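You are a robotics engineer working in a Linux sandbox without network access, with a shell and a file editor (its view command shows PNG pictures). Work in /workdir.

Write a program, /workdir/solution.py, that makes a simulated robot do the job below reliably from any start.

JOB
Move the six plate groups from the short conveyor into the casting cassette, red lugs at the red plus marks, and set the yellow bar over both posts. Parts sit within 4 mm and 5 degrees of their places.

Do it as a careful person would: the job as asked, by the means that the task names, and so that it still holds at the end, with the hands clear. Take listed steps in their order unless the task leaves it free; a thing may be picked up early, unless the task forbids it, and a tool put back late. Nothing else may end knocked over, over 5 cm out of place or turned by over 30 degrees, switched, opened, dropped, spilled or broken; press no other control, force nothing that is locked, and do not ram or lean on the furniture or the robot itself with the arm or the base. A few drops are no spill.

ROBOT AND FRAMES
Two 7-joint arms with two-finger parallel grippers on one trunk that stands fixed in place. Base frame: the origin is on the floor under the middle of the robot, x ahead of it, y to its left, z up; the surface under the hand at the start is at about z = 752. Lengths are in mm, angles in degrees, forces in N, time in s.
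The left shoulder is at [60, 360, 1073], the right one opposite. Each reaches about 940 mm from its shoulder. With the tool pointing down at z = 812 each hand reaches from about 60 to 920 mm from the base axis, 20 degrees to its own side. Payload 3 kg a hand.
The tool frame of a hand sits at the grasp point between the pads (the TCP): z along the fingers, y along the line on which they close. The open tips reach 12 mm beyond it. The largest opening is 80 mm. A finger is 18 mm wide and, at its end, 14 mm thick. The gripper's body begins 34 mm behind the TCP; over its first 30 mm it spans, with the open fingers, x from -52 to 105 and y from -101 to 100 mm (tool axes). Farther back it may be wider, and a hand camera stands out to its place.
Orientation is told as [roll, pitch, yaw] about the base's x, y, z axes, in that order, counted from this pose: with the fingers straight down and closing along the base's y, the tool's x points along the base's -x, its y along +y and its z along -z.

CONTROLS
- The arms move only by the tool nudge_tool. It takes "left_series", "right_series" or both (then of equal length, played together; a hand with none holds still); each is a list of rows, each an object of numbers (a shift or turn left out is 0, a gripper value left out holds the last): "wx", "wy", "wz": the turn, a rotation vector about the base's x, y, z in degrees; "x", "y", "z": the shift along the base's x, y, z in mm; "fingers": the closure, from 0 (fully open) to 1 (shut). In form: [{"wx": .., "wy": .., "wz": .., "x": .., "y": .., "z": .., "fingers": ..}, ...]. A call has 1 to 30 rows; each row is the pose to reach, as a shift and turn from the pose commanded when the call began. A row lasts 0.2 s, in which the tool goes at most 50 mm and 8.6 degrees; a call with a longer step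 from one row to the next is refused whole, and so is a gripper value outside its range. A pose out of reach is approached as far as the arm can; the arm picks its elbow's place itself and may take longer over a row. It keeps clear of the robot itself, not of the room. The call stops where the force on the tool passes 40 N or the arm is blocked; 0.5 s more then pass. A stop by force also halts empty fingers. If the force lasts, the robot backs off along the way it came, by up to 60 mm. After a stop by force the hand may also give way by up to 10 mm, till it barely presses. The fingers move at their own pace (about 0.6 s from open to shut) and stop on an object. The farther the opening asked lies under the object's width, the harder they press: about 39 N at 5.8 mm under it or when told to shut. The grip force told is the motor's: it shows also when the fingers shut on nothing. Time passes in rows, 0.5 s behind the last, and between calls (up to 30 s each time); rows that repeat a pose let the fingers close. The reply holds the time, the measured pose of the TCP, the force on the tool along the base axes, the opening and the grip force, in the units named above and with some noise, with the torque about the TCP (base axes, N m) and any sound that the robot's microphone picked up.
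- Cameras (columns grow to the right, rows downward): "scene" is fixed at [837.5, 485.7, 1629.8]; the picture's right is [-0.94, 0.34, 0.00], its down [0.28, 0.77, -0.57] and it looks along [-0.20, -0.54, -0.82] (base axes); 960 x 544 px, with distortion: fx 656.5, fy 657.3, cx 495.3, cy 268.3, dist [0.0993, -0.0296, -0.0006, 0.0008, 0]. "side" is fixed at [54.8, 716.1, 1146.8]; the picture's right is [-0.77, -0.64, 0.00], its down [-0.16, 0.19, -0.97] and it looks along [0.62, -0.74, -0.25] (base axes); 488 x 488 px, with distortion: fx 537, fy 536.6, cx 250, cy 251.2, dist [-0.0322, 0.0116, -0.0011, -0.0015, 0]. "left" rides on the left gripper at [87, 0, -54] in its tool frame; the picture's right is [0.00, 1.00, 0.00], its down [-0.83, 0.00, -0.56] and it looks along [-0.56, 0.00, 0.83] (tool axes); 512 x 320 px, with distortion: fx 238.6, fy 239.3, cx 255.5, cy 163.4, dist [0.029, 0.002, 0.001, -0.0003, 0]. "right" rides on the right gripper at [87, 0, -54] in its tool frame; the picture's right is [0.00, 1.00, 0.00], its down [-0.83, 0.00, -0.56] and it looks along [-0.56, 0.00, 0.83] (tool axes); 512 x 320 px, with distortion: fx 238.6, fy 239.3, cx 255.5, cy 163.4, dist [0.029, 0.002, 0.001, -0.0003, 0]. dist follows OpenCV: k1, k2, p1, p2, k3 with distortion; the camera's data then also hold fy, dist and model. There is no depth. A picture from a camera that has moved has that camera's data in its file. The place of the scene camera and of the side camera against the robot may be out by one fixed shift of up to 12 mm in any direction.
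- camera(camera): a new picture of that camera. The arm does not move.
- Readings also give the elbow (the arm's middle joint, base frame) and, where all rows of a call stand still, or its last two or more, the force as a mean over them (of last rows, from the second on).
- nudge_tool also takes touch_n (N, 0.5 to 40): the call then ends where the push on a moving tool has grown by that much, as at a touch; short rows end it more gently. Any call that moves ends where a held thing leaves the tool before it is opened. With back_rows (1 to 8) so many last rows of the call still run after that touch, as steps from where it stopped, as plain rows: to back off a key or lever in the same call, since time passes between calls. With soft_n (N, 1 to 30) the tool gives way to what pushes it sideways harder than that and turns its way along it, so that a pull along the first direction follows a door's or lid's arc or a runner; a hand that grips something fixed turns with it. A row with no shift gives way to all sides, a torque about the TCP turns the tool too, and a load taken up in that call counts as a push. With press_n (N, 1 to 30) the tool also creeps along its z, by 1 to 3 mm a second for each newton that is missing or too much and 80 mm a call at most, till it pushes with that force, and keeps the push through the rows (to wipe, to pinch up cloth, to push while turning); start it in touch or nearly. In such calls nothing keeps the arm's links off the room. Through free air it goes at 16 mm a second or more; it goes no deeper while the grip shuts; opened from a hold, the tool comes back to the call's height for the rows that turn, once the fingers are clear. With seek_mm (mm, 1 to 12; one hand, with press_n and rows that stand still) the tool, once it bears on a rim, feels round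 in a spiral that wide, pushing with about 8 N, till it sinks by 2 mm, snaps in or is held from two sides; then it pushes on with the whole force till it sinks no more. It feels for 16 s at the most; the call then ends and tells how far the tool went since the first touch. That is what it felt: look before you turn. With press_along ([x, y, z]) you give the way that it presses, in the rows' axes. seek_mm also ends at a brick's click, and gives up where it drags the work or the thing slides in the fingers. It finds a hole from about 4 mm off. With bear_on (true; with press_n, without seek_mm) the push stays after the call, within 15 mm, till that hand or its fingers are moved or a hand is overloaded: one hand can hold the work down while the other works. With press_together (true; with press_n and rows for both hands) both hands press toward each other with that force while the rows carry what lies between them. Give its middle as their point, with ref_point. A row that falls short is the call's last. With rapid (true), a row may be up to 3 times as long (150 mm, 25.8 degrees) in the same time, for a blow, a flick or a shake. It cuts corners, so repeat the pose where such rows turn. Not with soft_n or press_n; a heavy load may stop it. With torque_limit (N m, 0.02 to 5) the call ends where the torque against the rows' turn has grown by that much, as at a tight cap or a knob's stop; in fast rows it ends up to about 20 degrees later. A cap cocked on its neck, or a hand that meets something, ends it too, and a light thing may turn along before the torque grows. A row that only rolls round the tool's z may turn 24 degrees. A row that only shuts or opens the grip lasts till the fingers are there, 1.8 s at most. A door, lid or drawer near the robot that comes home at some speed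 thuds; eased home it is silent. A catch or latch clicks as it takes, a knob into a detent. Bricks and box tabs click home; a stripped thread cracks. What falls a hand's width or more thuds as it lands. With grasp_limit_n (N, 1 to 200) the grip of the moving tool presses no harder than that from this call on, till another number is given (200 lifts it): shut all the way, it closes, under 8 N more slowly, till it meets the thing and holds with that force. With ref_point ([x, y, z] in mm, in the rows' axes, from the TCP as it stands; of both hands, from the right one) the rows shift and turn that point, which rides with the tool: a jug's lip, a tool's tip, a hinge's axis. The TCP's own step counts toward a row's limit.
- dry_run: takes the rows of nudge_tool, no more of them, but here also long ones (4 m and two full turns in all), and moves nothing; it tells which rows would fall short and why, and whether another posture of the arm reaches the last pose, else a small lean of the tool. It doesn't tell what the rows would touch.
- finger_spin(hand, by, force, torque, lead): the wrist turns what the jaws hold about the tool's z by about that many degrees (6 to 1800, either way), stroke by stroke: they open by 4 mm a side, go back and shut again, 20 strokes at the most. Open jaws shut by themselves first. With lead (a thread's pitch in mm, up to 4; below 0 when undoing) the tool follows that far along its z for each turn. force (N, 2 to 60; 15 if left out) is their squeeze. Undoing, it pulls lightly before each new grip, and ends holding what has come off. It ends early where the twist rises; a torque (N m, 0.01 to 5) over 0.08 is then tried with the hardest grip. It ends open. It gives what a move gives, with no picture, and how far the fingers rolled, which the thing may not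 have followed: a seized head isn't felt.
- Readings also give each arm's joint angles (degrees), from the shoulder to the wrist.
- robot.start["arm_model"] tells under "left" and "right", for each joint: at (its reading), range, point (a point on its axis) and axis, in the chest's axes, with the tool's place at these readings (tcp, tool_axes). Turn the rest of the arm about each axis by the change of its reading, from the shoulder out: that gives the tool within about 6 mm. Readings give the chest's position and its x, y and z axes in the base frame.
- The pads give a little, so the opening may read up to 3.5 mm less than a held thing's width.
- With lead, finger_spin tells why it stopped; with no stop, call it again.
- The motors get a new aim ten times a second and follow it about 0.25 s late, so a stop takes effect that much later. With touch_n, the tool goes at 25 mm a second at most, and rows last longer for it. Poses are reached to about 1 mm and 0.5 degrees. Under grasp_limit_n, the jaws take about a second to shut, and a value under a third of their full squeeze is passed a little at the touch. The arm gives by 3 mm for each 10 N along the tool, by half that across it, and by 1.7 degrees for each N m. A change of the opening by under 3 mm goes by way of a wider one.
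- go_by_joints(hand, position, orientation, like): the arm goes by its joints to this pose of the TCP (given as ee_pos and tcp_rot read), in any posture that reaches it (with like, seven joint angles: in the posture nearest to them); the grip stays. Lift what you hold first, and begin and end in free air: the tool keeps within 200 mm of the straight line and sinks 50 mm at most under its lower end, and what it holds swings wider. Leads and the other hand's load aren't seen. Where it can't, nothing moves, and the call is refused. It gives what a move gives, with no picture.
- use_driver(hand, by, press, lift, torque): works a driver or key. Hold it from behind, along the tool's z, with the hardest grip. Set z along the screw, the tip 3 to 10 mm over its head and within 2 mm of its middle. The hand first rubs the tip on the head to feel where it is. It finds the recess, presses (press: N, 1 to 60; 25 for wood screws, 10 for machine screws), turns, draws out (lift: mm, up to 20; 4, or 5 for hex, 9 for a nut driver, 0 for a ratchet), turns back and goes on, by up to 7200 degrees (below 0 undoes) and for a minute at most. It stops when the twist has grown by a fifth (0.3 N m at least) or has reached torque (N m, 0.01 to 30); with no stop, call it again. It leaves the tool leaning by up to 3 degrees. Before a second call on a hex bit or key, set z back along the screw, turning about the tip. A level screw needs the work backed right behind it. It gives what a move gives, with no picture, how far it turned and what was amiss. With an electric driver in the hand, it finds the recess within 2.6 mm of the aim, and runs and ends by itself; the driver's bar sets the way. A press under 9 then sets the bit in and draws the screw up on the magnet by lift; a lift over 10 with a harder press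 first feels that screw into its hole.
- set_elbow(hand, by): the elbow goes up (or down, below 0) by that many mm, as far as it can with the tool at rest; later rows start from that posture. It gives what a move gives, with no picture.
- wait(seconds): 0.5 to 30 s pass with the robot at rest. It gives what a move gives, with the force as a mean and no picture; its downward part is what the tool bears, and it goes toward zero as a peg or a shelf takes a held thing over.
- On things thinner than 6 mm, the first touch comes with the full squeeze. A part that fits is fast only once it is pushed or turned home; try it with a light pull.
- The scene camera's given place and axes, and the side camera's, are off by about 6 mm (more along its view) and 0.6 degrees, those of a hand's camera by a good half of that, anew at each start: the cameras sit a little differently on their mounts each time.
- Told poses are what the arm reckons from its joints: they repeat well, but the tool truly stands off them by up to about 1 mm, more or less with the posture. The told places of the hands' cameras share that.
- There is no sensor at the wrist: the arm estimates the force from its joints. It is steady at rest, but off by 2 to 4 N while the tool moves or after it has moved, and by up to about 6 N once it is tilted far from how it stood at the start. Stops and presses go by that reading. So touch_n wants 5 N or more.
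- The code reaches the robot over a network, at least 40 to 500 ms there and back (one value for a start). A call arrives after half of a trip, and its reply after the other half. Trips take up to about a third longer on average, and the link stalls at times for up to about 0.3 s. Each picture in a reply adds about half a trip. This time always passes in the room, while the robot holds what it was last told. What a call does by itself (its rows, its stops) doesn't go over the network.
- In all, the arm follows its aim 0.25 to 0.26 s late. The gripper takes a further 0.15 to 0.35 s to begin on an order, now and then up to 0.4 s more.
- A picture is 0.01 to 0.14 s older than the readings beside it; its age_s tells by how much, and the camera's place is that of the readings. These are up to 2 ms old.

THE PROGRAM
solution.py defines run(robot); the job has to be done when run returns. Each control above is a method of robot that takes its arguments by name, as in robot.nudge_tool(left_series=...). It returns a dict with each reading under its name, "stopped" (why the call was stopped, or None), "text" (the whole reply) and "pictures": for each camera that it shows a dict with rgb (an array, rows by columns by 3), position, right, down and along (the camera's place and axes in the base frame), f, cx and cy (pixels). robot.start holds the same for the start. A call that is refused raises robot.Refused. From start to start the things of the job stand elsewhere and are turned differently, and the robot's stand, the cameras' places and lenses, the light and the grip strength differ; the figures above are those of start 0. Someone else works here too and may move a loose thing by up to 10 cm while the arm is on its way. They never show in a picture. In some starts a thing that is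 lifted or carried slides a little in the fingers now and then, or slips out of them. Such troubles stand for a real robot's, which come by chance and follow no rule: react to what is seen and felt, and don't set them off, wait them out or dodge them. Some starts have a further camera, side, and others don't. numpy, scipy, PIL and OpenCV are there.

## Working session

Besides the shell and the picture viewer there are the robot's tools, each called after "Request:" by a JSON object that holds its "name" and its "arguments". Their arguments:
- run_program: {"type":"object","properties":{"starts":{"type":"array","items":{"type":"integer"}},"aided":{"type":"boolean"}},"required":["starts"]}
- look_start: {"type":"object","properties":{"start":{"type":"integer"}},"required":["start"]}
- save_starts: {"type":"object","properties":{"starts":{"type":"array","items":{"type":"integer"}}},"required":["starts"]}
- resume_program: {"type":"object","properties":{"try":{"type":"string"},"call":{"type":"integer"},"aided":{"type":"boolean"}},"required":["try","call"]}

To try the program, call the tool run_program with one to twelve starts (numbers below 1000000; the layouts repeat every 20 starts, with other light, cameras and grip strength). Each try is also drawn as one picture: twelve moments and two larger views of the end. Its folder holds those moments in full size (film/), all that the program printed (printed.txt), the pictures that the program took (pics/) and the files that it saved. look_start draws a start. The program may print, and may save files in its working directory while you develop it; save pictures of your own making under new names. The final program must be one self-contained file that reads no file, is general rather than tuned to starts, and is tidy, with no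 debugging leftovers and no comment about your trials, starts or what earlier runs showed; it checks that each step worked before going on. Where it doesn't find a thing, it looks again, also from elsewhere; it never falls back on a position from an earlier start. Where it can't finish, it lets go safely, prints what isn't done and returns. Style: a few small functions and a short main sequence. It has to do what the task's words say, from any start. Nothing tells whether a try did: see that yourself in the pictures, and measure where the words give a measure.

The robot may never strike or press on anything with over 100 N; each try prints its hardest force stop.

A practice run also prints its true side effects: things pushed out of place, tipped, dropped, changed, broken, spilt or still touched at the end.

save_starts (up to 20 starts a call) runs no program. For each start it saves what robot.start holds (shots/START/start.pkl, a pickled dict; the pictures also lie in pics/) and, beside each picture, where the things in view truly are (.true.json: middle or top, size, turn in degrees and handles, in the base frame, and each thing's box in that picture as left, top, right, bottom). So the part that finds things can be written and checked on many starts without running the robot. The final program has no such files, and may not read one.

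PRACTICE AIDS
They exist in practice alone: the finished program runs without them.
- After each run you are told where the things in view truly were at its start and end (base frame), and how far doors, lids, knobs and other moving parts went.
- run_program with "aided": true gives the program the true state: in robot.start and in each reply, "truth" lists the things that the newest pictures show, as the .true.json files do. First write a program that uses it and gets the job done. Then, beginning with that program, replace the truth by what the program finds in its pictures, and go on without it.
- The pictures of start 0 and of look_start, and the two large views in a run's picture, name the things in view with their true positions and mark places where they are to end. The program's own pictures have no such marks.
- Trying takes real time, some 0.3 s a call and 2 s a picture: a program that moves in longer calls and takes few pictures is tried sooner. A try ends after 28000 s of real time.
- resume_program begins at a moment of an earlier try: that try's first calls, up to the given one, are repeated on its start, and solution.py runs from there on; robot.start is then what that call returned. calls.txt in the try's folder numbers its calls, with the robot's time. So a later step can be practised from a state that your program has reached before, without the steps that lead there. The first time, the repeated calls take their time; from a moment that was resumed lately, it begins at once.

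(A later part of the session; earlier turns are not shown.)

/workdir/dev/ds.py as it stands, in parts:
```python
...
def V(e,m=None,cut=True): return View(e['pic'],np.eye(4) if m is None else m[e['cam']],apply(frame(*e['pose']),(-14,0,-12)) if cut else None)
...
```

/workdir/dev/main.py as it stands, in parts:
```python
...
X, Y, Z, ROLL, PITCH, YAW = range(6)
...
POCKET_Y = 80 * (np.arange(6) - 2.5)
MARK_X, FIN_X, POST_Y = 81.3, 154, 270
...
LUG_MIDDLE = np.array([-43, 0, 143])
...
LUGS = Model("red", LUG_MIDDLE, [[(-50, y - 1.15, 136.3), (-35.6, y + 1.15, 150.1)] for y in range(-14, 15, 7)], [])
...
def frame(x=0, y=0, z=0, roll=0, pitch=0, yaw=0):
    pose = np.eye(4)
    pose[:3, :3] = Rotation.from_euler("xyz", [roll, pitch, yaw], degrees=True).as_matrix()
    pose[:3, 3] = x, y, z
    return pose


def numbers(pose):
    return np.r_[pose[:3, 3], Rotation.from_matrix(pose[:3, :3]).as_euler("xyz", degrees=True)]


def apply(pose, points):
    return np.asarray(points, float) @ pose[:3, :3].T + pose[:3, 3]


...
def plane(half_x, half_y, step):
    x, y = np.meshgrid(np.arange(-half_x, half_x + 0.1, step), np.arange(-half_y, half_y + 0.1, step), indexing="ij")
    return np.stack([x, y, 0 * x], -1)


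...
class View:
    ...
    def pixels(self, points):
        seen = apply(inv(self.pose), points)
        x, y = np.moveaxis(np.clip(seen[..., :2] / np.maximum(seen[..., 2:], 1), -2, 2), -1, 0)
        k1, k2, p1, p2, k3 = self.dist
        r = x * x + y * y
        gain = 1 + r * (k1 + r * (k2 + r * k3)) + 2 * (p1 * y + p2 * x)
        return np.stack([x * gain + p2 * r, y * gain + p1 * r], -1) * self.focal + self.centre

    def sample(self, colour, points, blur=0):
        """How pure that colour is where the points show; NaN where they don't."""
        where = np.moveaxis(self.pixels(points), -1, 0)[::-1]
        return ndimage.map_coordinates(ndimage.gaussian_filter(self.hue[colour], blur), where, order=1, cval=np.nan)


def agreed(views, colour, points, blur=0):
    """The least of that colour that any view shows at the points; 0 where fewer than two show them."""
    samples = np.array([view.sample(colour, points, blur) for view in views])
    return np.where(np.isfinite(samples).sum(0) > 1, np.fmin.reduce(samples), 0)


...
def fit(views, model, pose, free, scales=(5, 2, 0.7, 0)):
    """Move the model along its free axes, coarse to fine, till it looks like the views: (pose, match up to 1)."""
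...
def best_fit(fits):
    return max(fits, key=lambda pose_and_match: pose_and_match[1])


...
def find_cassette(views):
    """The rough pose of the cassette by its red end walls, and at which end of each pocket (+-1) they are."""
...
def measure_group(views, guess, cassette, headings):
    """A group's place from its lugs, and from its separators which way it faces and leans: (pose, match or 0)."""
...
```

```bash
cd /workdir; cat dev/wrap.py; cat dev/ds.py; cat dev/tr.sh; cat dev/t11.py; cat dev/mont.py
```

```text
# ======================= development wrapper (not part of the program) =======================
import pickle, sys, time, traceback
_LOG, _TXT, _SEEN = [], [], {}
_DROPS = {}
def _things(r): return [t for t in r.get('truth', []) if 'plate group' in t['name'] or 'hold-down' in t['name']]
def _where():
    names = [f.name for f in traceback.extract_stack() if f.name in globals() and not f.name.startswith('_') and f.name not in ('run', 'persist')]
    return '/'.join(names)
class _Spy:
    def __init__(s, robot):
        s.robot, s.Refused = robot, robot.Refused
        s.start = {k: v for k, v in robot.start.items() if k != 'truth'}; s.last = {h: robot.start for h in ('left', 'right')}; s.t = 0; s.n = 0; s.count = {}
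    def note(s, r):
        for t in _things(r):
            key = (t['name'][:4], tuple(t['centre']), t['yaw'], t['tilt'])
            if key not in _SEEN: _SEEN[key] = 1; _TXT.append('      truth ' + str(key))
    def nudge_tool(s, **kw):
        h = 'left' if 'left_series' in kw else 'right'; w = _where(); s.n += 1
        kw = _hook(s, h, w, kw)
        r = s.robot.nudge_tool(**kw); s.last[h] = r; s.t = r['time_s']
        extra = {k[:30]: str(v)[:110] for k, v in r.items() if not k.startswith(('left_', 'right_', 'chest', 'stop')) and k not in ('text', 'time_s', 'stopped', 'truth', 'pictures') and 'allow' not in k}
        _TXT.append(f"{s.t} #{s.n} {w} {h} n{len(kw[h+'_series'])} {r[h+'_ee_pos']} {r[h+'_tcp_rot']} F {r[h+'_contact_force']} gap {r[h+'_finger_gap']} {r[h+'_finger_force']} {(r['stopped'] or '')[:100]} {extra or ''}")
        s.note(r)
        return {k: v for k, v in r.items() if k != 'truth'}
    def camera(s, camera):
        r = s.robot.camera(camera=camera); l = s.last[camera]; s.n += 1
        _LOG.append(dict(tag=_where(), cam=camera, pic=r['pictures'][camera], truth=r.get('truth'), pose=np.r_[l[camera + '_ee_pos'], l[camera + '_tcp_rot']], t=s.t))
        _TXT.append(f"{s.t} #{s.n} picture {len(_LOG)-1} {_where()}"); s.note(r)
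        return {k: v for k, v in r.items() if k != 'truth'}
def _hook(s, h, w, kw): return kw
_fit, _calibrate, _run, _route = fit, calibrate, run, carry_route
def fit(views, model, pose, free, **kw):
    p, m = _fit(views, model, pose, free, **kw)
    if 'find_groups' not in _where(): _TXT.append(f"   fit {_where()} {model.colour} {m:.2f} centre {apply(p, (0, 0, 26 if model is BAR else 75.5)).round(1).tolist()} {numbers(p)[3:].round(1).tolist()} moved {numbers(inv(pose) @ p).round(1).tolist()}")
    return p, m
_measure = measure_group
def measure_group(*a, **kw):
    p, m = _measure(*a, **kw)
    if m: _TXT.append(f"   group {_where()} {m:.2f} centre {apply(p, (0, 0, 75.5)).round(1).tolist()} {numbers(p)[3:].round(1).tolist()}")
    return p, m
def calibrate(*a):
    c, m = _calibrate(*a); _LOG[0]['cal'] = (c, dict(left=m[0], right=m[1]), a[2])
    _TXT.append(f"   cal {numbers(c).round(2).tolist()} {[numbers(x).round(2).tolist() for x in m]}")
    return c, m
def carry_route(cell, *a):
    r = _route(cell, *a); _TXT.append('   route ' + str([numbers(inv(cell.cassette) @ p)[[0, 1, 2, 5]].round().astype(int).tolist() for p in r[0] + r[1]])); return r
def run(robot):
    spy = _Spy(robot); t0 = time.process_time()
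    try: _run(spy)
    finally:
        pickle.dump(_LOG, open('log.pkl', 'wb')); open('trace.txt', 'w').write('\n'.join(_TXT)); print('cpu', round(time.process_time() - t0), 'pictures', len(_LOG))
import pickle,sys,time,glob,os; sys.path.insert(0,'/workdir/dev')
from main import *
import main
np.set_printoptions(suppress=True,linewidth=200)
cal=pickle.load(open('/workdir/dev/cal.pkl','rb'))
def V(e,m=None,cut=True): return View(e['pic'],np.eye(4) if m is None else m[e['cam']],apply(frame(*e['pose']),(-14,0,-12)) if cut else None)
def runs(pat='0*'):
    for d in sorted(glob.glob('/workdir/runs/'+pat)):
        r=os.path.basename(d)
        if not os.path.exists(d+'/log.pkl') or r<'006': continue
        L=pickle.load(open(d+'/log.pkl','rb')); k=L[0].get('cal') or cal.get(r) if L else None
        if k: yield r,L,k[0],k[1]
def bar_truth(e):
    t=[t for t in e['truth'] or [] if 'hold' in t['name']]
    return t and t[0]['tilt']<2 and frame(*t[0]['centre'],yaw=t[0]['yaw'])@frame(z=-26)
#!/bin/bash
# usage: tr.sh RUN pattern before after
sed 's/load_groups\///; s/move_group\///; s/stopped in row \([0-9]*\) ([a-z]* hand): the force on the tool changed.*/TOUCH \1/; s/stopped in row \([0-9]*\) ([a-z]* hand): the held thing left.*/LEFTTOOL \1/' runs/$1/trace.txt | grep -B${3:-0} -A${4:-0} -E "$2" | cut -c1-190
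import pickle,sys,time,glob; sys.path.insert(0,'/workdir/dev')
from main import *
import main
np.set_printoptions(suppress=True,linewidth=200)
cal=pickle.load(open('/workdir/dev/cal.pkl','rb'))
def V(e,m=None,cut=True): return View(e['pic'],np.eye(4) if m is None else m[e['cam']],apply(frame(*e['pose']),(-14,0,-12)) if cut else None)
def sets():
  for run,(c,m,sides) in cal.items():
    L=pickle.load(open(f'/workdir/runs/{run}/log.pkl','rb'))
    S=[L[i:i+2] for i,e in enumerate(L) if e['tag'] in('over','badover','lostover') and e['cam']=='left']
    if run.startswith('009'): S=[L[10:14],L[41:45]]
    if run.startswith('006'): S=[L[55:57]]
    for es in S: yield run,c,m,es
for k,(run,c,m,es) in enumerate(sets()):
    if k%4!=int(sys.argv[1]): continue
    views=[V(e,m) for e in es]; t=time.process_time(); G=find_groups(views,c); res=[]
    TT={tuple(t['centre']):t for e in es for t in e['truth'] if 'plate group' in t['name']}.values()
    for g in G:
        T=min(TT,key=lambda t:norm(apply(g,(0,0,75.5))-t['centre']))
        res.append((round(norm(apply(g,(0,0,75.5))-T['centre'])),round((numbers(g)[5]-T['yaw']+180)%360-180))+((round(numbers(g)[4]),T['tilt']),)*bool(T['tilt']>1 or abs(numbers(g)[4])>1))
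    print(run,es[0]['tag'],len(G),res,round(time.process_time()-t))
import pickle,cv2,numpy as np,sys
L=pickle.load(open(sys.argv[1]+'/log.pkl','rb'))
sel=sys.argv[2].split(',') if len(sys.argv)>2 else None
ims=[]
for i,e in enumerate(L):
    if sel and e['tag'] not in sel and str(i) not in sel: continue
    m=e['pic']['rgb'][...,::-1].copy()
    m=cv2.resize(m,(512,320),interpolation=cv2.INTER_AREA)
    cv2.putText(m,f"{i} {e['tag']}",(5,22),0,0.7,(0,255,255),2); ims.append(m)
n=4 if len(ims)>6 else 3
while len(ims)%n: ims.append(ims[0]*0)
cv2.imwrite('/workdir/dbg/m.png',np.vstack([np.hstack(ims[r*n:r*n+n]) for r in range(len(ims)//n)]))
```

```bash
cd /workdir; sed -n 420,760p dev/main.py
```

```text
    def park(self):
        rest = frame(400, 520 * self.side, 1180)
        if not alike(self.pose, rest, 10, 5):
            self.travel(rest)

    def let_go(self):
        """Set down what is in the hand, if anything, and rise."""
        self.send([{"z": 0}] * 3)
        if self.holds(40, within=33):
            self.feel(at_height(self.pose, PLATE_Z + 25))
            self.fingers(self.read("finger_gap") + 16)
        self.follow([at_height(self.pose, max(self.pose[Z, 3], TRAVEL_Z + 50))], 25)


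class Cell:
    """The two arms, of which one works at a time, and the cassette once it is found."""

    def __init__(self, robot):
        self.arms = [Arm(robot, "left"), Arm(robot, "right")]
        self.cassette, self.pockets = None, []
        self.views, self.overviews = None, 0

    def use(self, arm):
        for other in self.arms:
            if other is not arm:
                other.park()
        self.arm = arm
        return arm

    def arm_for(self, pose):
        return min(self.arms, key=lambda arm: (not arm.turns_to(pose), -arm.side * pose[Y, 3]))

    def tour(self, origin, stations):
        """The views of the left and of the right hand from poses given for the left one; the right mirrors them."""
        views = {}
        for arm in sorted(self.arms, key=lambda arm: arm is not self.arm):
            self.use(arm)
            for x, y, z, pitch, yaw in stations:
                arm.travel(origin @ frame(x, y * arm.side, z, 0, pitch, yaw * arm.side))
                views.setdefault(arm, []).append(arm.look())
        return [views[arm] for arm in self.arms]

    def overview(self):
        """Four views of the work place; new ones, from somewhat other places, once the last are discarded."""
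        if not self.views:
            x, y = [(0, 0), (-25, 30), (10, 40), (-45, -10)][self.overviews % 4]
            stations = [(60 + x, 170 + y, 420, 8, 0), (-10 + x, 160 + y, 530, 10, 0)]
            self.views = sum(self.tour(self.cassette, stations), [])
            self.overviews += 1
        return self.views


# ---------------------------------------------------------------- the groups

def outline(group):
    """Points around the group as seen from above, all at the height of its top."""
    points = apply(group, plane(1, 1, 0.25).reshape(-1, 1, 3) * GROUP_SIZE / 2 + np.outer((0, 1), (0, 0, GROUP_SIZE[Z])))
    points[..., Z] = points[..., Z].max()
    return points.reshape(-1, 3)


def highest_within(pose, half_sizes, obstacles):
    inside = (abs(apply(inv(pose), obstacles)[:, :2]) < half_sizes).all(1)
    return obstacles[inside, Z].max(initial=0)


def carry_route(cell, hand, pocket, obstacles):
    """Poses for the held group's foot: up and over the conveyor's fins, then on the lowest way to above the pocket.

    It goes around what is tall, and comes in at a slant so that the pocket's walls would bear it if it slid.
    """
    cassette = cell.cassette
    x0, y0 = apply(inv(cassette), hand[:3, 3])[:2]
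    y1 = apply(inv(cassette), pocket[:3, 3])[Y]
    yaw0, yaw1 = (cell.arm.wound(pose)[YAW] - numbers(cassette)[YAW] for pose in (hand, pocket))

    def level(*route):
        steps = np.linspace(route[:-1], route[1:], 12).reshape(-1, 3)
        top = max(highest_within(cassette @ frame(x, y, yaw=yaw), GROUP_SIZE[:2] / 2 + 7, obstacles) for x, y, yaw in steps)
        return max(WALL_TOP, top - cassette[Z, 3]) + CLEARANCE

    out = [(x0, y0, yaw0), (min(x0, FIN_X - 69), y0, yaw0)]
    routes = []
    for slant, aside, mouth in product((20, -20, 0), (0, 15, -15, 40, -40), (y1, (y0 + y1) / 2)):
        nearly = yaw1 + np.clip(yaw0 + slant - yaw1, -30, 30)
        route = [out[1], (min(x0, 65), mouth, yaw0 + slant), (0, y1 + aside, yaw0 + slant), (0, y1 + aside, nearly),
                 (0, y1, yaw1)]
        routes.append((level(*route) // 20, slant == 0, abs(np.diff(route, axis=0)).sum(), route))
    route = min(routes)[-1]
    low = level(*route)
    return ([cassette @ frame(x, y, max(level(*out), low), yaw=yaw) for x, y, yaw in out],
            [cassette @ frame(x, y, low, yaw=yaw) for x, y, yaw in route[1:]])


def pick_group(cell, group, grip_height):
    """Look at the group from close by till it stands where it is expected, and grip it."""
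    arm = cell.use(cell.arm_for(group))
    arm.fingers(60)
    for _ in range(4):
        expected = group
        arm.travel(expected @ frame(-45, 0, 202))
        group, match = measure_group([arm.look()], expected, cell.cassette, headings=[0])
        require(match and within_cell(group, cell.cassette), "a group is not where it was")
        if alike(group, expected, 8, 8, LUG_MIDDLE):
            break
    else:
        raise Trouble("the looks at a group do not agree")
    grip = group @ frame(z=grip_height)
    arm.move(group @ frame(z=GROUP_SIZE[Z] + 10), step=25)
    arm.feel(grip, force=12)
    require(alike(arm.pose, grip, 6, 3), "the hand met something over a group")
    arm.fingers(0)
    require(arm.holds(GROUP_SIZE[Y]), "the fingers missed a group")
    return arm


def group_in_hand(arm, grip_height):
    """The pose of the held group in the hand's frame; between the pads it can only slide and pitch."""
    seen, match = fit([arm.look(between_fingers=True)], LUGS, arm.pose @ frame(z=-grip_height), (X, Y, Z, PITCH, YAW))
    require(match > 0.7 and arm.holds(GROUP_SIZE[Y]), "a group is no longer in the hand")
    held = inv(arm.pose) @ seen
    x, _, z = apply(held, LUG_MIDDLE)
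    return levelled(frame(x, 0, z, pitch=numbers(held)[PITCH]) @ frame(*-LUG_MIDDLE), LUG_MIDDLE, 2)


def seat_group(arm, pocket, grip_height):
    """Lower the held group into the pocket below it, a little to one side if it catches on the rim."""
    for x, y in (0, 0), (0, 0), (3, 0), (-3, 0), (0, 2.5), (0, -2.5):
        held = group_in_hand(arm, grip_height)
        over = pocket @ frame(x, y, WALL_TOP + CLEARANCE) @ inv(held)
        arm.move(over, step=20)
        arm.feel(pocket @ frame(x, y, -5) @ inv(held))
        require(arm.holds(GROUP_SIZE[Y]), "a group is no longer in the hand")
        if (inv(pocket) @ arm.pose @ held)[Z, 3] < 10:
            arm.fingers(52)
            arm.move(at_height(arm.pose, TRAVEL_Z), step=30)
            require(sits_in([arm.look()], pocket), "a group does not sit in its pocket")
            return
        arm.move(over, step=10)
    arm.move(over @ frame(yaw=20))
    raise Trouble("a group does not go into its pocket")


def move_group(cell, group, pocket, obstacles):
    at_post = abs(apply(inv(cell.cassette), pocket[:3, 3])[Y]) > POST_Y - PALM_HALF_LENGTH - 20
    grip_height = GRIP_HEIGHT_AT_POST if at_post else GRIP_HEIGHT
    arm = pick_group(cell, group, grip_height)
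    out, across = ([foot @ frame(z=grip_height) for foot in leg] for leg in carry_route(cell, arm.pose, pocket, obstacles))
    lifted = at_height(arm.pose, out[0][Z, 3] + min(abs(numbers(arm.pose)[PITCH]), 25))
    arm.move(lifted, *out, step=25)
    require(not arm.feel(*across), "a group slid or met something over the cassette")
    seat_group(arm, pocket, grip_height)


def load_groups(cell):
    """True if all pockets are seen to be filled; else move the groups that are to be found into the empty ones."""
    views = cell.overview()
    filled, empty = [], []
    for pocket in cell.pockets:
        (filled if sits_in(views, pocket) else empty).append(pocket)
    if not empty:
        return True
    loose = [group for group in find_groups(views, cell.cassette)
             if not any(alike(group, pocket, 25, 999, LUG_MIDDLE) for pocket in filled)][:len(empty)]
    require(loose, "no group is to be seen for the empty pockets")
    detours = [[(inv(pocket) @ group)[Y, 3] ** 2 for pocket in empty] for group in loose]
    jobs = [(loose[group], empty[pocket]) for group, pocket in zip(*linear_sum_assignment(detours))]
    posts = [(x, y + side * POST_Y, POST_TOP) for x, y, side in product((-8, 0, 8), (-10, 10), (-1, 1))]
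    fins = plane(35, 320, 10).reshape(-1, 3) + (FIN_X + 35, 0, FIN_TOP)

    def around(job):
        others = filled + [other[0] for other in jobs if other is not job]
        return np.vstack([apply(cell.cassette, np.r_[posts, fins])] + [outline(group) for group in others])

    def urgency(job):
        """Groups with room for the fingers first; of these, strays, and then those that need room to be turned."""
        group, pocket = job
        arm = cell.arm_for(group)
        crowded = highest_within(group, (15, 50), around(job)) > group[Z, 3] + FIN_TOP
        on_conveyor = (inv(cell.cassette) @ group)[X, 3] > 150
        return crowded, on_conveyor, alike(group, pocket, 999, 45), arm is not cell.arm, abs(pocket[Y, 3] - cell.cassette[Y, 3])

    while jobs:
        job = min(jobs, key=urgency)
        move_group(cell, *job, around(job))
        jobs = [other for other in jobs if other is not job]
        filled.append(job[1])
    return False


# ---------------------------------------------------------------- the bar

def facing(arm, bar):
    """The bar's pose with the end in front that suits this wrist."""
    return min(bar, bar @ frame(yaw=180), key=lambda pose: abs(arm.wound(pose)[YAW] + 90 * arm.side))


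def confirm_bar(arm, bar):
    """The bar's exact pose from close by, if it lies where it is expected."""
    seen, match = fit([arm.look()], BAR, bar, (X, Y, YAW))
    require(match > 0.6 and alike(seen, bar, 8, 3), "the bar is not where it should be")
    return seen


def grip_bar(cell, bar, lean=0, force=200):
    """Grip the handle with the nearer hand, leaned away from the cassette: (arm, the bar's pose in the hand)."""
    arm = cell.use(cell.arms[int(bar[Y, 3] + cell.cassette[Y, 3] < 0)])
    bar, handle = facing(arm, bar), frame(z=HANDLE_HEIGHT + lean / 15, roll=lean * arm.side)
    arm.fingers(HANDLE_WIDTH + 26)
    arm.travel(frame(z=130) @ bar @ handle)
    grip = confirm_bar(arm, bar) @ handle
    arm.move(frame(z=30) @ grip, step=20)
    require(not arm.feel(grip, force=12), "the hand met something over the bar")
    arm.fingers(0, force)
    require(arm.holds(HANDLE_WIDTH + lean / 5, within=6), "the fingers missed the bar's handle")
    return arm, inv(handle)


def release_bar(arm):
    arm.fingers(HANDLE_WIDTH + 26)
    arm.move(at_height(arm.pose, max(arm.pose[Z, 3] + 100, TRAVEL_Z)), step=30)


def in_the_palms_way(cell, bar):
    """Whether groups in the cassette would keep the upright hand from the bar's handle."""
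    x, y, z = apply(inv(cell.cassette), bar[:3, 3])
    return z < WALL_TOP and abs(y) < POST_Y and BAR_WAIT_X + 5 < x < 0


def shift_bar(cell, bar, lean):
    """Move the bar away from the cassette: just off the table with the hand upright, or sliding with it leaned."""
    arm, held = grip_bar(cell, bar, lean, force=15 if lean else 200)
    _, y, z = apply(inv(cell.cassette), bar[:3, 3])
    goal = facing(arm, cell.cassette @ frame(BAR_WAIT_X, y, z, yaw=90))
    lift = frame(z=1 if lean else 6)
    arm.move(lift @ arm.pose, lift @ goal @ inv(held), step=10)
    if not lean:
        arm.feel(frame(z=-5) @ goal @ inv(held), force=7)
    release_bar(arm)
    return confirm_bar(arm, goal)


def make_room(cell):
    """True once the bar lies where the hand can take it beside the loaded cassette."""
    bar = find_bar(cell.overview(), cell.cassette)
    if in_the_palms_way(cell, bar):
        bar = shift_bar(cell, bar, lean=0)
    return not in_the_palms_way(cell, bar)


def thread_bar(arm, seat, held):
    """Lower the held bar over the posts below it, a little to one side if it catches on them."""
    for x, y, yaw in (0, 0, 0), (0, 0, 0.5), (0, 0, -0.5), (0, 2.5, 0), (0, -2.5, 0), (3, 0, 0), (-3, 0, 0):
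        seen, match = fit([arm.look()], BAR, arm.pose @ held, (X, Y, Z), scales=(5, 2, 0))
        require(match > 0.6 and arm.holds(HANDLE_WIDTH), "the bar is no longer in the hand")
        slide = (inv(arm.pose @ held) @ seen)[X, 3]
        aim = seat @ frame(x - slide * (abs(slide) > 2), y, yaw=yaw) @ inv(held)
        over = frame(z=POST_TOP - POST_SHOULDER + 12) @ aim
        arm.move(over, step=10)
        arm.feel(frame(z=-8) @ aim, force=7)
        require(arm.holds(HANDLE_WIDTH), "the bar is no longer in the hand")
        if arm.pose[Z, 3] - aim[Z, 3] < 10:
            return release_bar(arm)
        arm.move(over, step=10)
    raise Trouble("the bar does not go over the posts")


def set_bar(cell):
    """True if the bar is seen on the posts over six seated groups; else carry it there."""
    views = cell.overview()
    seat = cell.cassette @ frame(z=POST_SHOULDER, yaw=90)
    if lies_on_posts(views, seat):
        require(all(sits_in(views, pocket) for pocket in cell.pockets), "not all groups are seen in their pockets")
        return True
    bar = find_bar(views, cell.cassette)
    x, y, _ = apply(inv(cell.cassette), bar[:3, 3])
    if in_the_palms_way(cell, bar):
        leans = np.radians(np.arange(31, 60))
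        clear = PALM_HALF_LENGTH * np.cos(leans) - PALM_HEIGHT * np.sin(leans) < -x - GROUP_SIZE[X] / 2 - 6
        require(clear.any(), "the bar lies too close to the groups")
        shift_bar(cell, bar, lean=np.degrees(leans[clear.argmax()]))
        return False
    arm, held = grip_bar(cell, bar)
    bar, seat = arm.pose @ held, facing(arm, seat)
    over = at_height(seat, cell.cassette[Z, 3] + POST_TOP + 14)
    beside = frame(*apply(cell.cassette, (max(x, -95), y, 0))[:2], over[Z, 3], *numbers(bar)[3:])
    lifted = at_height(bar, max(bar[Z, 3] + 10, cell.cassette[Z, 3] + 90))
    arm.move(*(pose @ inv(held) for pose in (lifted, at_height(beside, max(beside[Z, 3], lifted[Z, 3])), over)), step=20)
    thread_bar(arm, seat, held)
    return False


# ---------------------------------------------------------------- the job

def locate_cassette(cell):
    """Find the cassette from high up, then measure it and the cameras from around it."""
    x, y = [(450, 0), (400, -100), (500, 100), (400, 100), (500, -100)][cell.overviews % 5]
    cell.overviews += 1
    rough, red_ends = find_cassette(sum(cell.tour(frame(x, y, PLATE_Z), [(0, 170, 500, 12, 0)]), []))
    stations = [(-60, 60, 320, 20, 0), (-75, 60, 250, 0, 0), (-90, 150, 280, 0, -90), (75, 60, 260, 0, -180)]
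    cell.cassette, mounts = calibrate(cell.tour(rough, stations), rough, red_ends)
    for arm, mount in zip(cell.arms, mounts):
        arm.mount = mount
    cell.pockets = [cell.cassette @ frame(y=y, yaw=180 * (end > 0)) for end, y in zip(red_ends, POCKET_Y)]
    cell.overviews = 0
    return True


def clear_hands(cell):
    cell.use(cell.arm).park()
    return True


def persist(cell, step, attempts):
    """Repeat the step, each time with new views, till it reports that its result is there to be seen."""
    for _ in range(attempts):
        try:
            if step(cell):
                return True
        except Trouble as trouble:
            print(f"Looking again: {trouble}")
            cell.arm.let_go()
        cell.views = None
    return False


def run(robot):
    cell = Cell(robot)
    if not persist(cell, locate_cassette, 5):
        print("Not done: the cassette was not found; no group is loaded and the bar is not set.")
    else:
        persist(cell, make_room, 3)
        if not persist(cell, load_groups, 10):
            print("Not done: not all groups sit in the cassette, and the bar is not set.")
        elif not persist(cell, set_bar, 8):
            print("Not done: the groups were loaded, but the bar is not seen over them on both posts.")
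        else:
            print("Done: six groups sit in the cassette and the bar lies over both posts.")
    persist(cell, clear_hands, 2)
```

```bash
cd /workdir; cat > dev/t15.py <<'E'
from ds import *
L=pickle.load(open('/workdir/runs/011_start5/log.pkl','rb'))
print(len(L),[ (t['name'],t.get('centre'),t.get('yaw')) for t in L[0]['truth'] if 'cass' in t['name']])
for k in range(0,len(L),10):
    vs=[V(e) for e in L[k:k+10]]
    rough,ends=find_cassette(vs[:2]); print(numbers(rough).round(1),ends)
    marks = [(end * MARK_X, y, 0.5) for end, y in zip(ends, POCKET_Y)]
    for i,v in enumerate(vs[2:]):
        out=[]
        for m in marks:
            x, y, _ = abs(plane(12, 12, 0.5)).T
            cross = ndimage.gaussian_filter(np.float32((np.minimum(x, y) < 2.3) & (np.maximum(x, y) < 9.3)), 2)
            patch = np.nan_to_num(v.sample("red", apply(rough@frame(*m), plane(40, 40, 0.5))))
            s = cv2.matchTemplate(patch, cross, cv2.TM_CCOEFF_NORMED)
            p=np.array(np.unravel_index(s.argmax(),s.shape))*.5-28
            out.append(f"{s.max():.2f}{p.round().astype(int).tolist()}" if s.max()>.6 else '-')
        print('  ',L[k+2+i]['cam'],out)
    if k>=10: break
E
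cd dev; python t15.py
```

```text
50 []
[416. -48. 752.   0.   0.   0.] (np.int64(1), np.int64(-1), np.int64(1), np.int64(-1), np.int64(1), np.int64(-1))
   right ['-', '0.93[3, -2]', '0.75[18, 4]', '0.94[3, 0]', '0.87[28, -2]', '0.95[2, 2]']
   right ['-', '0.97[4, -2]', '-', '0.97[2, -1]', '-', '0.98[2, 0]']
   right ['-', '0.96[10, -9]', '-', '0.92[10, -8]', '0.67[12, 0]', '-']
   right ['0.98[16, -2]', '-', '0.98[16, -1]', '-', '0.98[15, 0]', '-']
   left ['0.65[3, 12]', '0.95[6, -4]', '1.00[28, -12]', '0.95[6, -2]', '0.97[28, -9]', '0.95[6, 1]']
   left ['-', '0.97[6, -5]', '-', '0.98[5, -2]', '-', '0.97[4, 1]']
   left ['-', '0.85[10, 0]', '-', '0.94[10, 0]', '-', '0.98[10, 3]']
   left ['0.98[14, -8]', '-', '0.97[14, -6]', '-', '0.98[14, -2]', '-']
[416. -48. 752.   0.   0.   0.] (np.int64(1), np.int64(-1), np.int64(1), np.int64(-1), np.int64(1), np.int64(-1))
   right ['0.71[28, -22]', '0.93[3, -3]', '1.00[26, 12]', '0.94[2, -1]', '1.00[20, -14]', '0.95[2, 1]']
   right ['-', '0.97[4, -3]', '-', '0.97[3, -2]', '-', '0.97[2, 0]']
   right ['-', '0.96[10, -8]', '-', '0.91[10, -8]', '0.64[12, 0]', '-']
   right ['0.98[16, -2]', '-', '0.98[16, -1]', '-', '0.98[16, 0]', '-']
   left ['0.62[5, 10]', '0.95[6, -5]', '1.00[26, -5]', '0.93[6, -2]', '-', '0.94[6, 1]']
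   left ['-', '0.97[5, -5]', '-', '0.97[5, -2]', '-', '0.98[4, 1]']
   left ['-', '0.87[10, 0]', '-', '0.94[10, 1]', '-', '0.98[10, 4]']
   left ['0.97[13, -8]', '-', '0.98[13, -6]', '-', '0.98[13, -2]', '-']
```

```bash
cd /workdir; ls runs; cat > dev/t15.py <<'E'
from ds import *
x, y, _ = abs(plane(12, 12, 0.5)).T
cross = ndimage.gaussian_filter(np.float32((np.minimum(x, y) < 2.3) & (np.maximum(x, y) < 9.3)), 2)
z=cross-cross.mean()
for d in sorted(glob.glob('/workdir/runs/0*')):
    if not os.path.exists(d+'/log.pkl') or os.path.basename(d)<'009': continue
    L=pickle.load(open(d+'/log.pkl','rb'))
    vs=[V(e) for e in L[:10]]
    rough,ends=find_cassette(vs[:2])
    marks = [(end * MARK_X, y, 0.5) for end, y in zip(ends, POCKET_Y)]
    k=L[0].get('cal'); T=[];F=[]
    for i,v in enumerate(vs[2:]):
        for m in marks:
            patch = np.nan_to_num(v.sample("red", apply(rough@frame(*m), plane(42, 42, 0.5))))
            a=cv2.matchTemplate(patch, z/(z*z).sum(), cv2.TM_CCORR)
            s = cv2.matchTemplate(patch, cross, cv2.TM_CCOEFF_NORMED)*(a>0.1)
            ix=np.unravel_index(s.argmax(),s.shape); p=np.array(ix)*.5-30
            if s.max()<.7: continue
            ok=True
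            if k:
                v2=V(L[2+i],k[1]); ok=norm(v2.pixels(apply(k[0],m))-v.pixels(apply(rough@frame(*m),[*p,0])))<2.5
            (T if ok else F).append((s.max(),a[ix],abs(p).max()))
    T=np.array(T); G=T[T[:,0]>.85]
    print(os.path.basename(d),(numbers(k[0])-numbers(rough))[[0,1,5]].round(1) if k else None,len(T),len(G),'amp',G[:,1].min().round(2),'off',G[:,2].max(),'false',np.round(F,2).tolist())
E
cd dev; python t15.py
```

```text
002_start12
003_start0
004_start0
005_start0
006_start0
006_start12
007_start1
007_start12
007_start2
007_start3
007_start4
007_start5
007_start6
007_start7
008_start10
008_start11
008_start12
008_start4
008_start8
008_start9
009_start0
010_start11
010_start12
010_start4
010_start9
011_start11
011_start12
011_start2
011_start4
011_start5
011_start9
009_start0 [ 6.9  0.3 -0.1] 23 22 amp 0.49 off 9.0 false []
010_start11 [ 4.8 -3.6 -0.2] 23 23 amp 0.44 off 7.5 false []
010_start12 [ 3.8 -5.8 -0.2] 23 22 amp 0.56 off 10.0 false []
010_start4 [ 5.5 -2.7 -0.1] 23 22 amp 0.53 off 10.5 false []
010_start9 [ 2.7 -0.1 -0.1] 23 23 amp 0.66 off 7.0 false []
011_start11 [ 4.7 -3.6 -0.2] 23 22 amp 0.45 off 7.5 false []
011_start12 [ 3.7 -5.7 -0.2] 23 22 amp 0.57 off 10.5 false []
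011_start2 [ 4.8  1.9 -0.2] 23 23 amp 0.55 off 8.0 false []
011_start4 [ 5.5 -2.7 -0.1] 23 22 amp 0.56 off 10.5 false []
011_start5 None 23 22 amp 0.62 off 16.0 false []
011_start9 [ 2.6 -0.2 -0.1] 23 23 amp 0.6 off 7.0 false []
```

```bash
cd /workdir; python dev/mont.py runs/011_start11 20,21,22,23; dev/tr.sh 011_start11 'picture 20' 14 22
```

```text
191.6 #67 pick_group right n4 [614.6, -349.6, 926.9] [0.2, 0.1, -0.4] F [0.6, 2.8, 0.5] gap 38.2 34.0  
   route [[191, -249, 117, 0], [85, -249, 117, 0], [65, -200, 57, 20], [0, -185, 57, 20], [0, -185, 57, 150], [0, -200, 57, 180]]
195.4 #68 move_group right n16 [509.7, -348.9, 995.9] [-0.2, -0.1, -0.5] F [1.3, 1.7, -12.0] gap 38.2 33.9  
      truth ('red-', (510.0, -350.0, 943.0), 0.0, 0)
202.1 #69 move_group right n30 [437.7, -288.1, 937.6] [0.0, 0.0, 19.5] F [1.3, 3.1, -11.6] gap 38.2 33.8  
      truth ('red-', (438.0, -288.0, 885.0), 20.0, 0)
206.5 #70 move_group right n30 [424.1, -284.3, 937.8] [0.2, 0.0, 115.5] F [-0.2, 1.4, -1.5] gap 41.8 0.1 TOUCH 19
      truth ('red-', (423.0, -285.0, 877.0), 116.0, 0)
207.7 #71  right n3 [423.8, -284.1, 937.6] [0.3, 0.0, 115.6] F [-1.3, 0.5, -0.7] gap 38.2 33.8  
      truth ('red-', (423.0, -284.0, 878.0), 116.0, 0)
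208.9 #72  right n30 [423.5, -284.3, 937.6] [0.1, 0.0, 115.7] F [0.2, 0.0, 0.0] gap 38.2 34.3 TOUCH 3
210.7 #73  right n4 [423.5, -284.2, 937.5] [0.1, 0.0, 115.7] F [1.4, 0.1, -0.2] gap 54.0 0.1  
212.9 #74  right n8 [423.4, -284.7, 1052.0] [0.1, 0.0, 115.7] F [-1.0, 1.0, -0.5] gap 54.0 0.1  
218.5 #75 load_groups right n25 [459.3, -299.5, 1172.0] [0.2, 7.9, -0.4] F [-0.6, 2.2, 0.6] gap 54.0 0.1  
218.5 #76 picture 20 load_groups
221.7 #77 load_groups right n12 [388.9, -289.0, 1282.1] [-0.1, 9.8, -0.1] F [2.7, 3.0, -1.0] gap 54.0 0.0  
221.7 #78 picture 21 load_groups
225.4 #79 load_groups right n15 [399.9, -520.1, 1179.9] [0.1, 0.2, 0.1] F [-0.4, 2.2, -0.2] gap 54.0 0.1  
229.8 #80 load_groups left n19 [460.1, 99.8, 1172.2] [-0.1, 8.0, -0.1] F [0.4, -0.8, 0.8] gap 79.9 0.0  
229.8 #81 picture 22 load_groups
233.0 #82 load_groups left n12 [390.6, 90.4, 1281.9] [0.0, 9.8, -0.3] F [0.8, -0.4, -1.0] gap 79.9 0.0  
233.0 #83 picture 23 load_groups
   fit sits_in/fit red 0.36 centre [420.9, -302.0, 824.0] [0.0, 0.0, -178.4] moved [3.1, 2.5, -3.5, 0.0, 0.0, 1.8]
   fit sits_in/fit red 0.35 centre [417.7, -214.3, 820.5] [0.0, 0.0, 10.9] moved [-6.6, 5.2, -7.0, 0.0, 0.0, 11.2]
   fit sits_in/fit red 0.98 centre [425.0, -138.4, 828.5] [0.0, 0.0, 180.0] moved [-0.4, -1.1, 1.0, 0.0, 0.0, 0.2]
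   fit sits_in/fit red 0.50 centre [433.3, -61.3, 823.5] [0.0, 0.0, -5.3] moved [8.4, -1.7, -4.0, 0.0, 0.0, -5.0]
   fit sits_in/fit red 0.51 centre [423.2, 26.9, 806.7] [0.0, 0.0, -175.5] moved [2.1, -6.5, -20.9, 0.0, 0.0, 4.8]
   fit sits_in/fit red 0.17 centre [423.1, 102.5, 831.9] [0.0, 0.0, 1.3] moved [-2.5, 2.1, 4.4, 0.0, 0.0, 1.5]
   group find_groups/measure_group 0.98 centre [425.0, -138.4, 828.5] [0.0, 0.0, 179.9]
   group find_groups/measure_group 0.96 centre [612.9, -252.1, 875.0] [0.0, 0.0, -3.6]
   group find_groups/measure_group 0.98 centre [610.0, -46.9, 875.6] [0.0, 0.0, 1.5]
   group find_groups/measure_group 0.97 centre [613.9, 52.9, 875.9] [0.0, 0.0, 4.1]
   group find_groups/measure_group 0.87 centre [615.0, 147.2, 874.7] [0.0, 0.0, -4.1]
264.7 #84 pick_group left n4 [390.6, 90.4, 1281.9] [0.0, 9.8, -0.3] F [0.5, -0.1, -0.5] gap 60.1 0.0  
268.7 #85 pick_group left n17 [569.8, 50.3, 1002.4] [0.0, 0.4, 3.9] F [0.2, 0.8, -0.6] gap 60.1 0.0  
268.7 #86 picture 24 pick_group
   fit pick_group/measure_group/measure_group/fit red 0.97 centre [622.3, 50.2, 877.6] [0.2, -5.2, -0.3] moved [15.0, -3.5, 2.1, 0.2, -5.2, -4.4]
```

View /workdir/dbg/m.png

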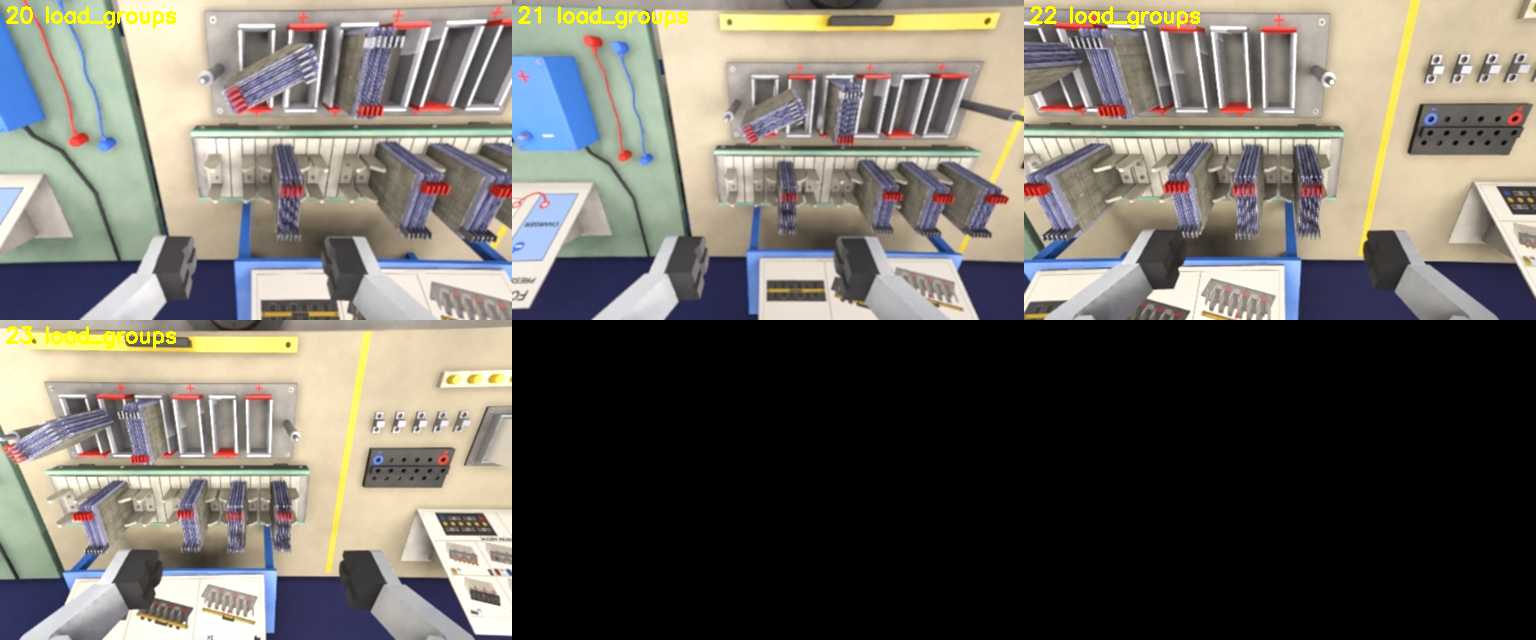

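```bash
cd /workdir/dev; cat > t16.py <<'E'
from ds import *
L=pickle.load(open('/workdir/runs/011_start11/log.pkl','rb'))
c,m,ends=L[0]['cal']; views=[V(e,m) for e in L[20:24]]
T=frame(423,-284,878,yaw=116)@frame(z=-75.5); print('lug',apply(T,LUG_MIDDLE))
print([v.sample('red',apply(T,[LUG_MIDDLE]),2) for v in views])
heights = np.arange(96, 210, 6)[:, None] * (0, 0, 1)
spots = apply(c, plane(240, 420, 4)[:, :, None] + heights + (20, 0, 0))
red = agreed(views, "red", spots, blur=2)
peaks = (red == ndimage.maximum_filter(red, 9)) & (red > 0.25)
for s,r in zip(spots[peaks],red[peaks]):
    print(s.round(),r.round(2))
    if norm(s-apply(T,LUG_MIDDLE))<30:
        guesses = [frame(*s, yaw=yaw) @ frame(*-LUG_MIDDLE) for yaw in range(0, 180, 45)]
        F=[fit(views, LUGS, guess, (X, Y, Z, YAW), scales=(10, 5, 2)) for guess in guesses]
        for p,k in F: print('   ',apply(p,LUG_MIDDLE).round(1),numbers(p)[3:].round(),round(k,2))
        p,k=fit(views, LUGS, best_fit(F)[0], range(6), scales=(10, 5, 2, 0.7, 0)); print(apply(p,LUG_MIDDLE).round(1),numbers(p)[3:].round(),round(k,2))
for v in views:
    p,k=fit([v],LUGS,T,(X,Y,YAW)); print(apply(p,LUG_MIDDLE).round(1),numbers(p)[3:].round(),round(k,2))
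p,k=fit(views,LUGS,T,range(6)); print(apply(p,LUG_MIDDLE).round(1),numbers(p)[3:].round(),round(k,2))
p,k=measure_group(views,T,c,(0,180)); print(apply(p,LUG_MIDDLE).round(1),numbers(p)[3:].round(),round(k,2))
E
python t16.py
```

```text
lug [ 441.84995931 -322.64814399  945.5       ]
[array([0.6909589], dtype=float32), array([0.7222825], dtype=float32), array([nan], dtype=float32), array([0.3998625], dtype=float32)]
[337. -15. 926.] 0.44
[ 345. -135.  956.] 0.6
[ 353. -131.  890.] 0.34
[ 360. -207.  848.] 0.36
[361. -63. 848.] 0.29
[361.  85. 848.] 0.38
[ 432. -324.  950.] 0.46
    [ 444.8 -315.6  948. ] [  0.   0. -16.] 0.28
    [ 441.3 -321.4  944.3] [ 0.  0. 65.] 0.37
    [ 441.6 -322.1  944.7] [  0.   0. 111.] 0.79
    [ 441.9 -322.1  945.5] [  0.   0. 125.] 0.65
[ 440.7 -321.8  947. ] [  7.  -0. 115.] 0.79
[ 448. -172.  950.] 0.27
[ 456. -192.  908.] 0.28
[457. -68. 914.] 0.28
[ 469. -132.  896.] 0.83
[ 476. -276.  848.] 0.42
[ 476. -168.  848.] 0.51
[477.   8. 848.] 0.52
[ 481. -108.  848.] 0.34
[ 564. -252.  956.] 0.69
[565. -48. 944.] 0.96
[581.  56. 926.] 0.58
[586. 160. 920.] 0.64
[629.  28. 854.] 0.51
[634. 156. 848.] 0.51
[ 442.1 -321.5  945.5] [  0.   0. 115.] 0.72
[ 442.3 -322.   945.5] [  0.   0. 114.] 0.95
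[ 441.8 -322.6  945.5] [  0.   0. 116.] 0
[ 439.8 -320.   945.5] [  0.   0. 115.] 0.84
[ 440.7 -321.8  947. ] [  7.  -0. 115.] 0.79
[ 440.7 -321.8  947. ] [  7.   0. 115.] 0
```

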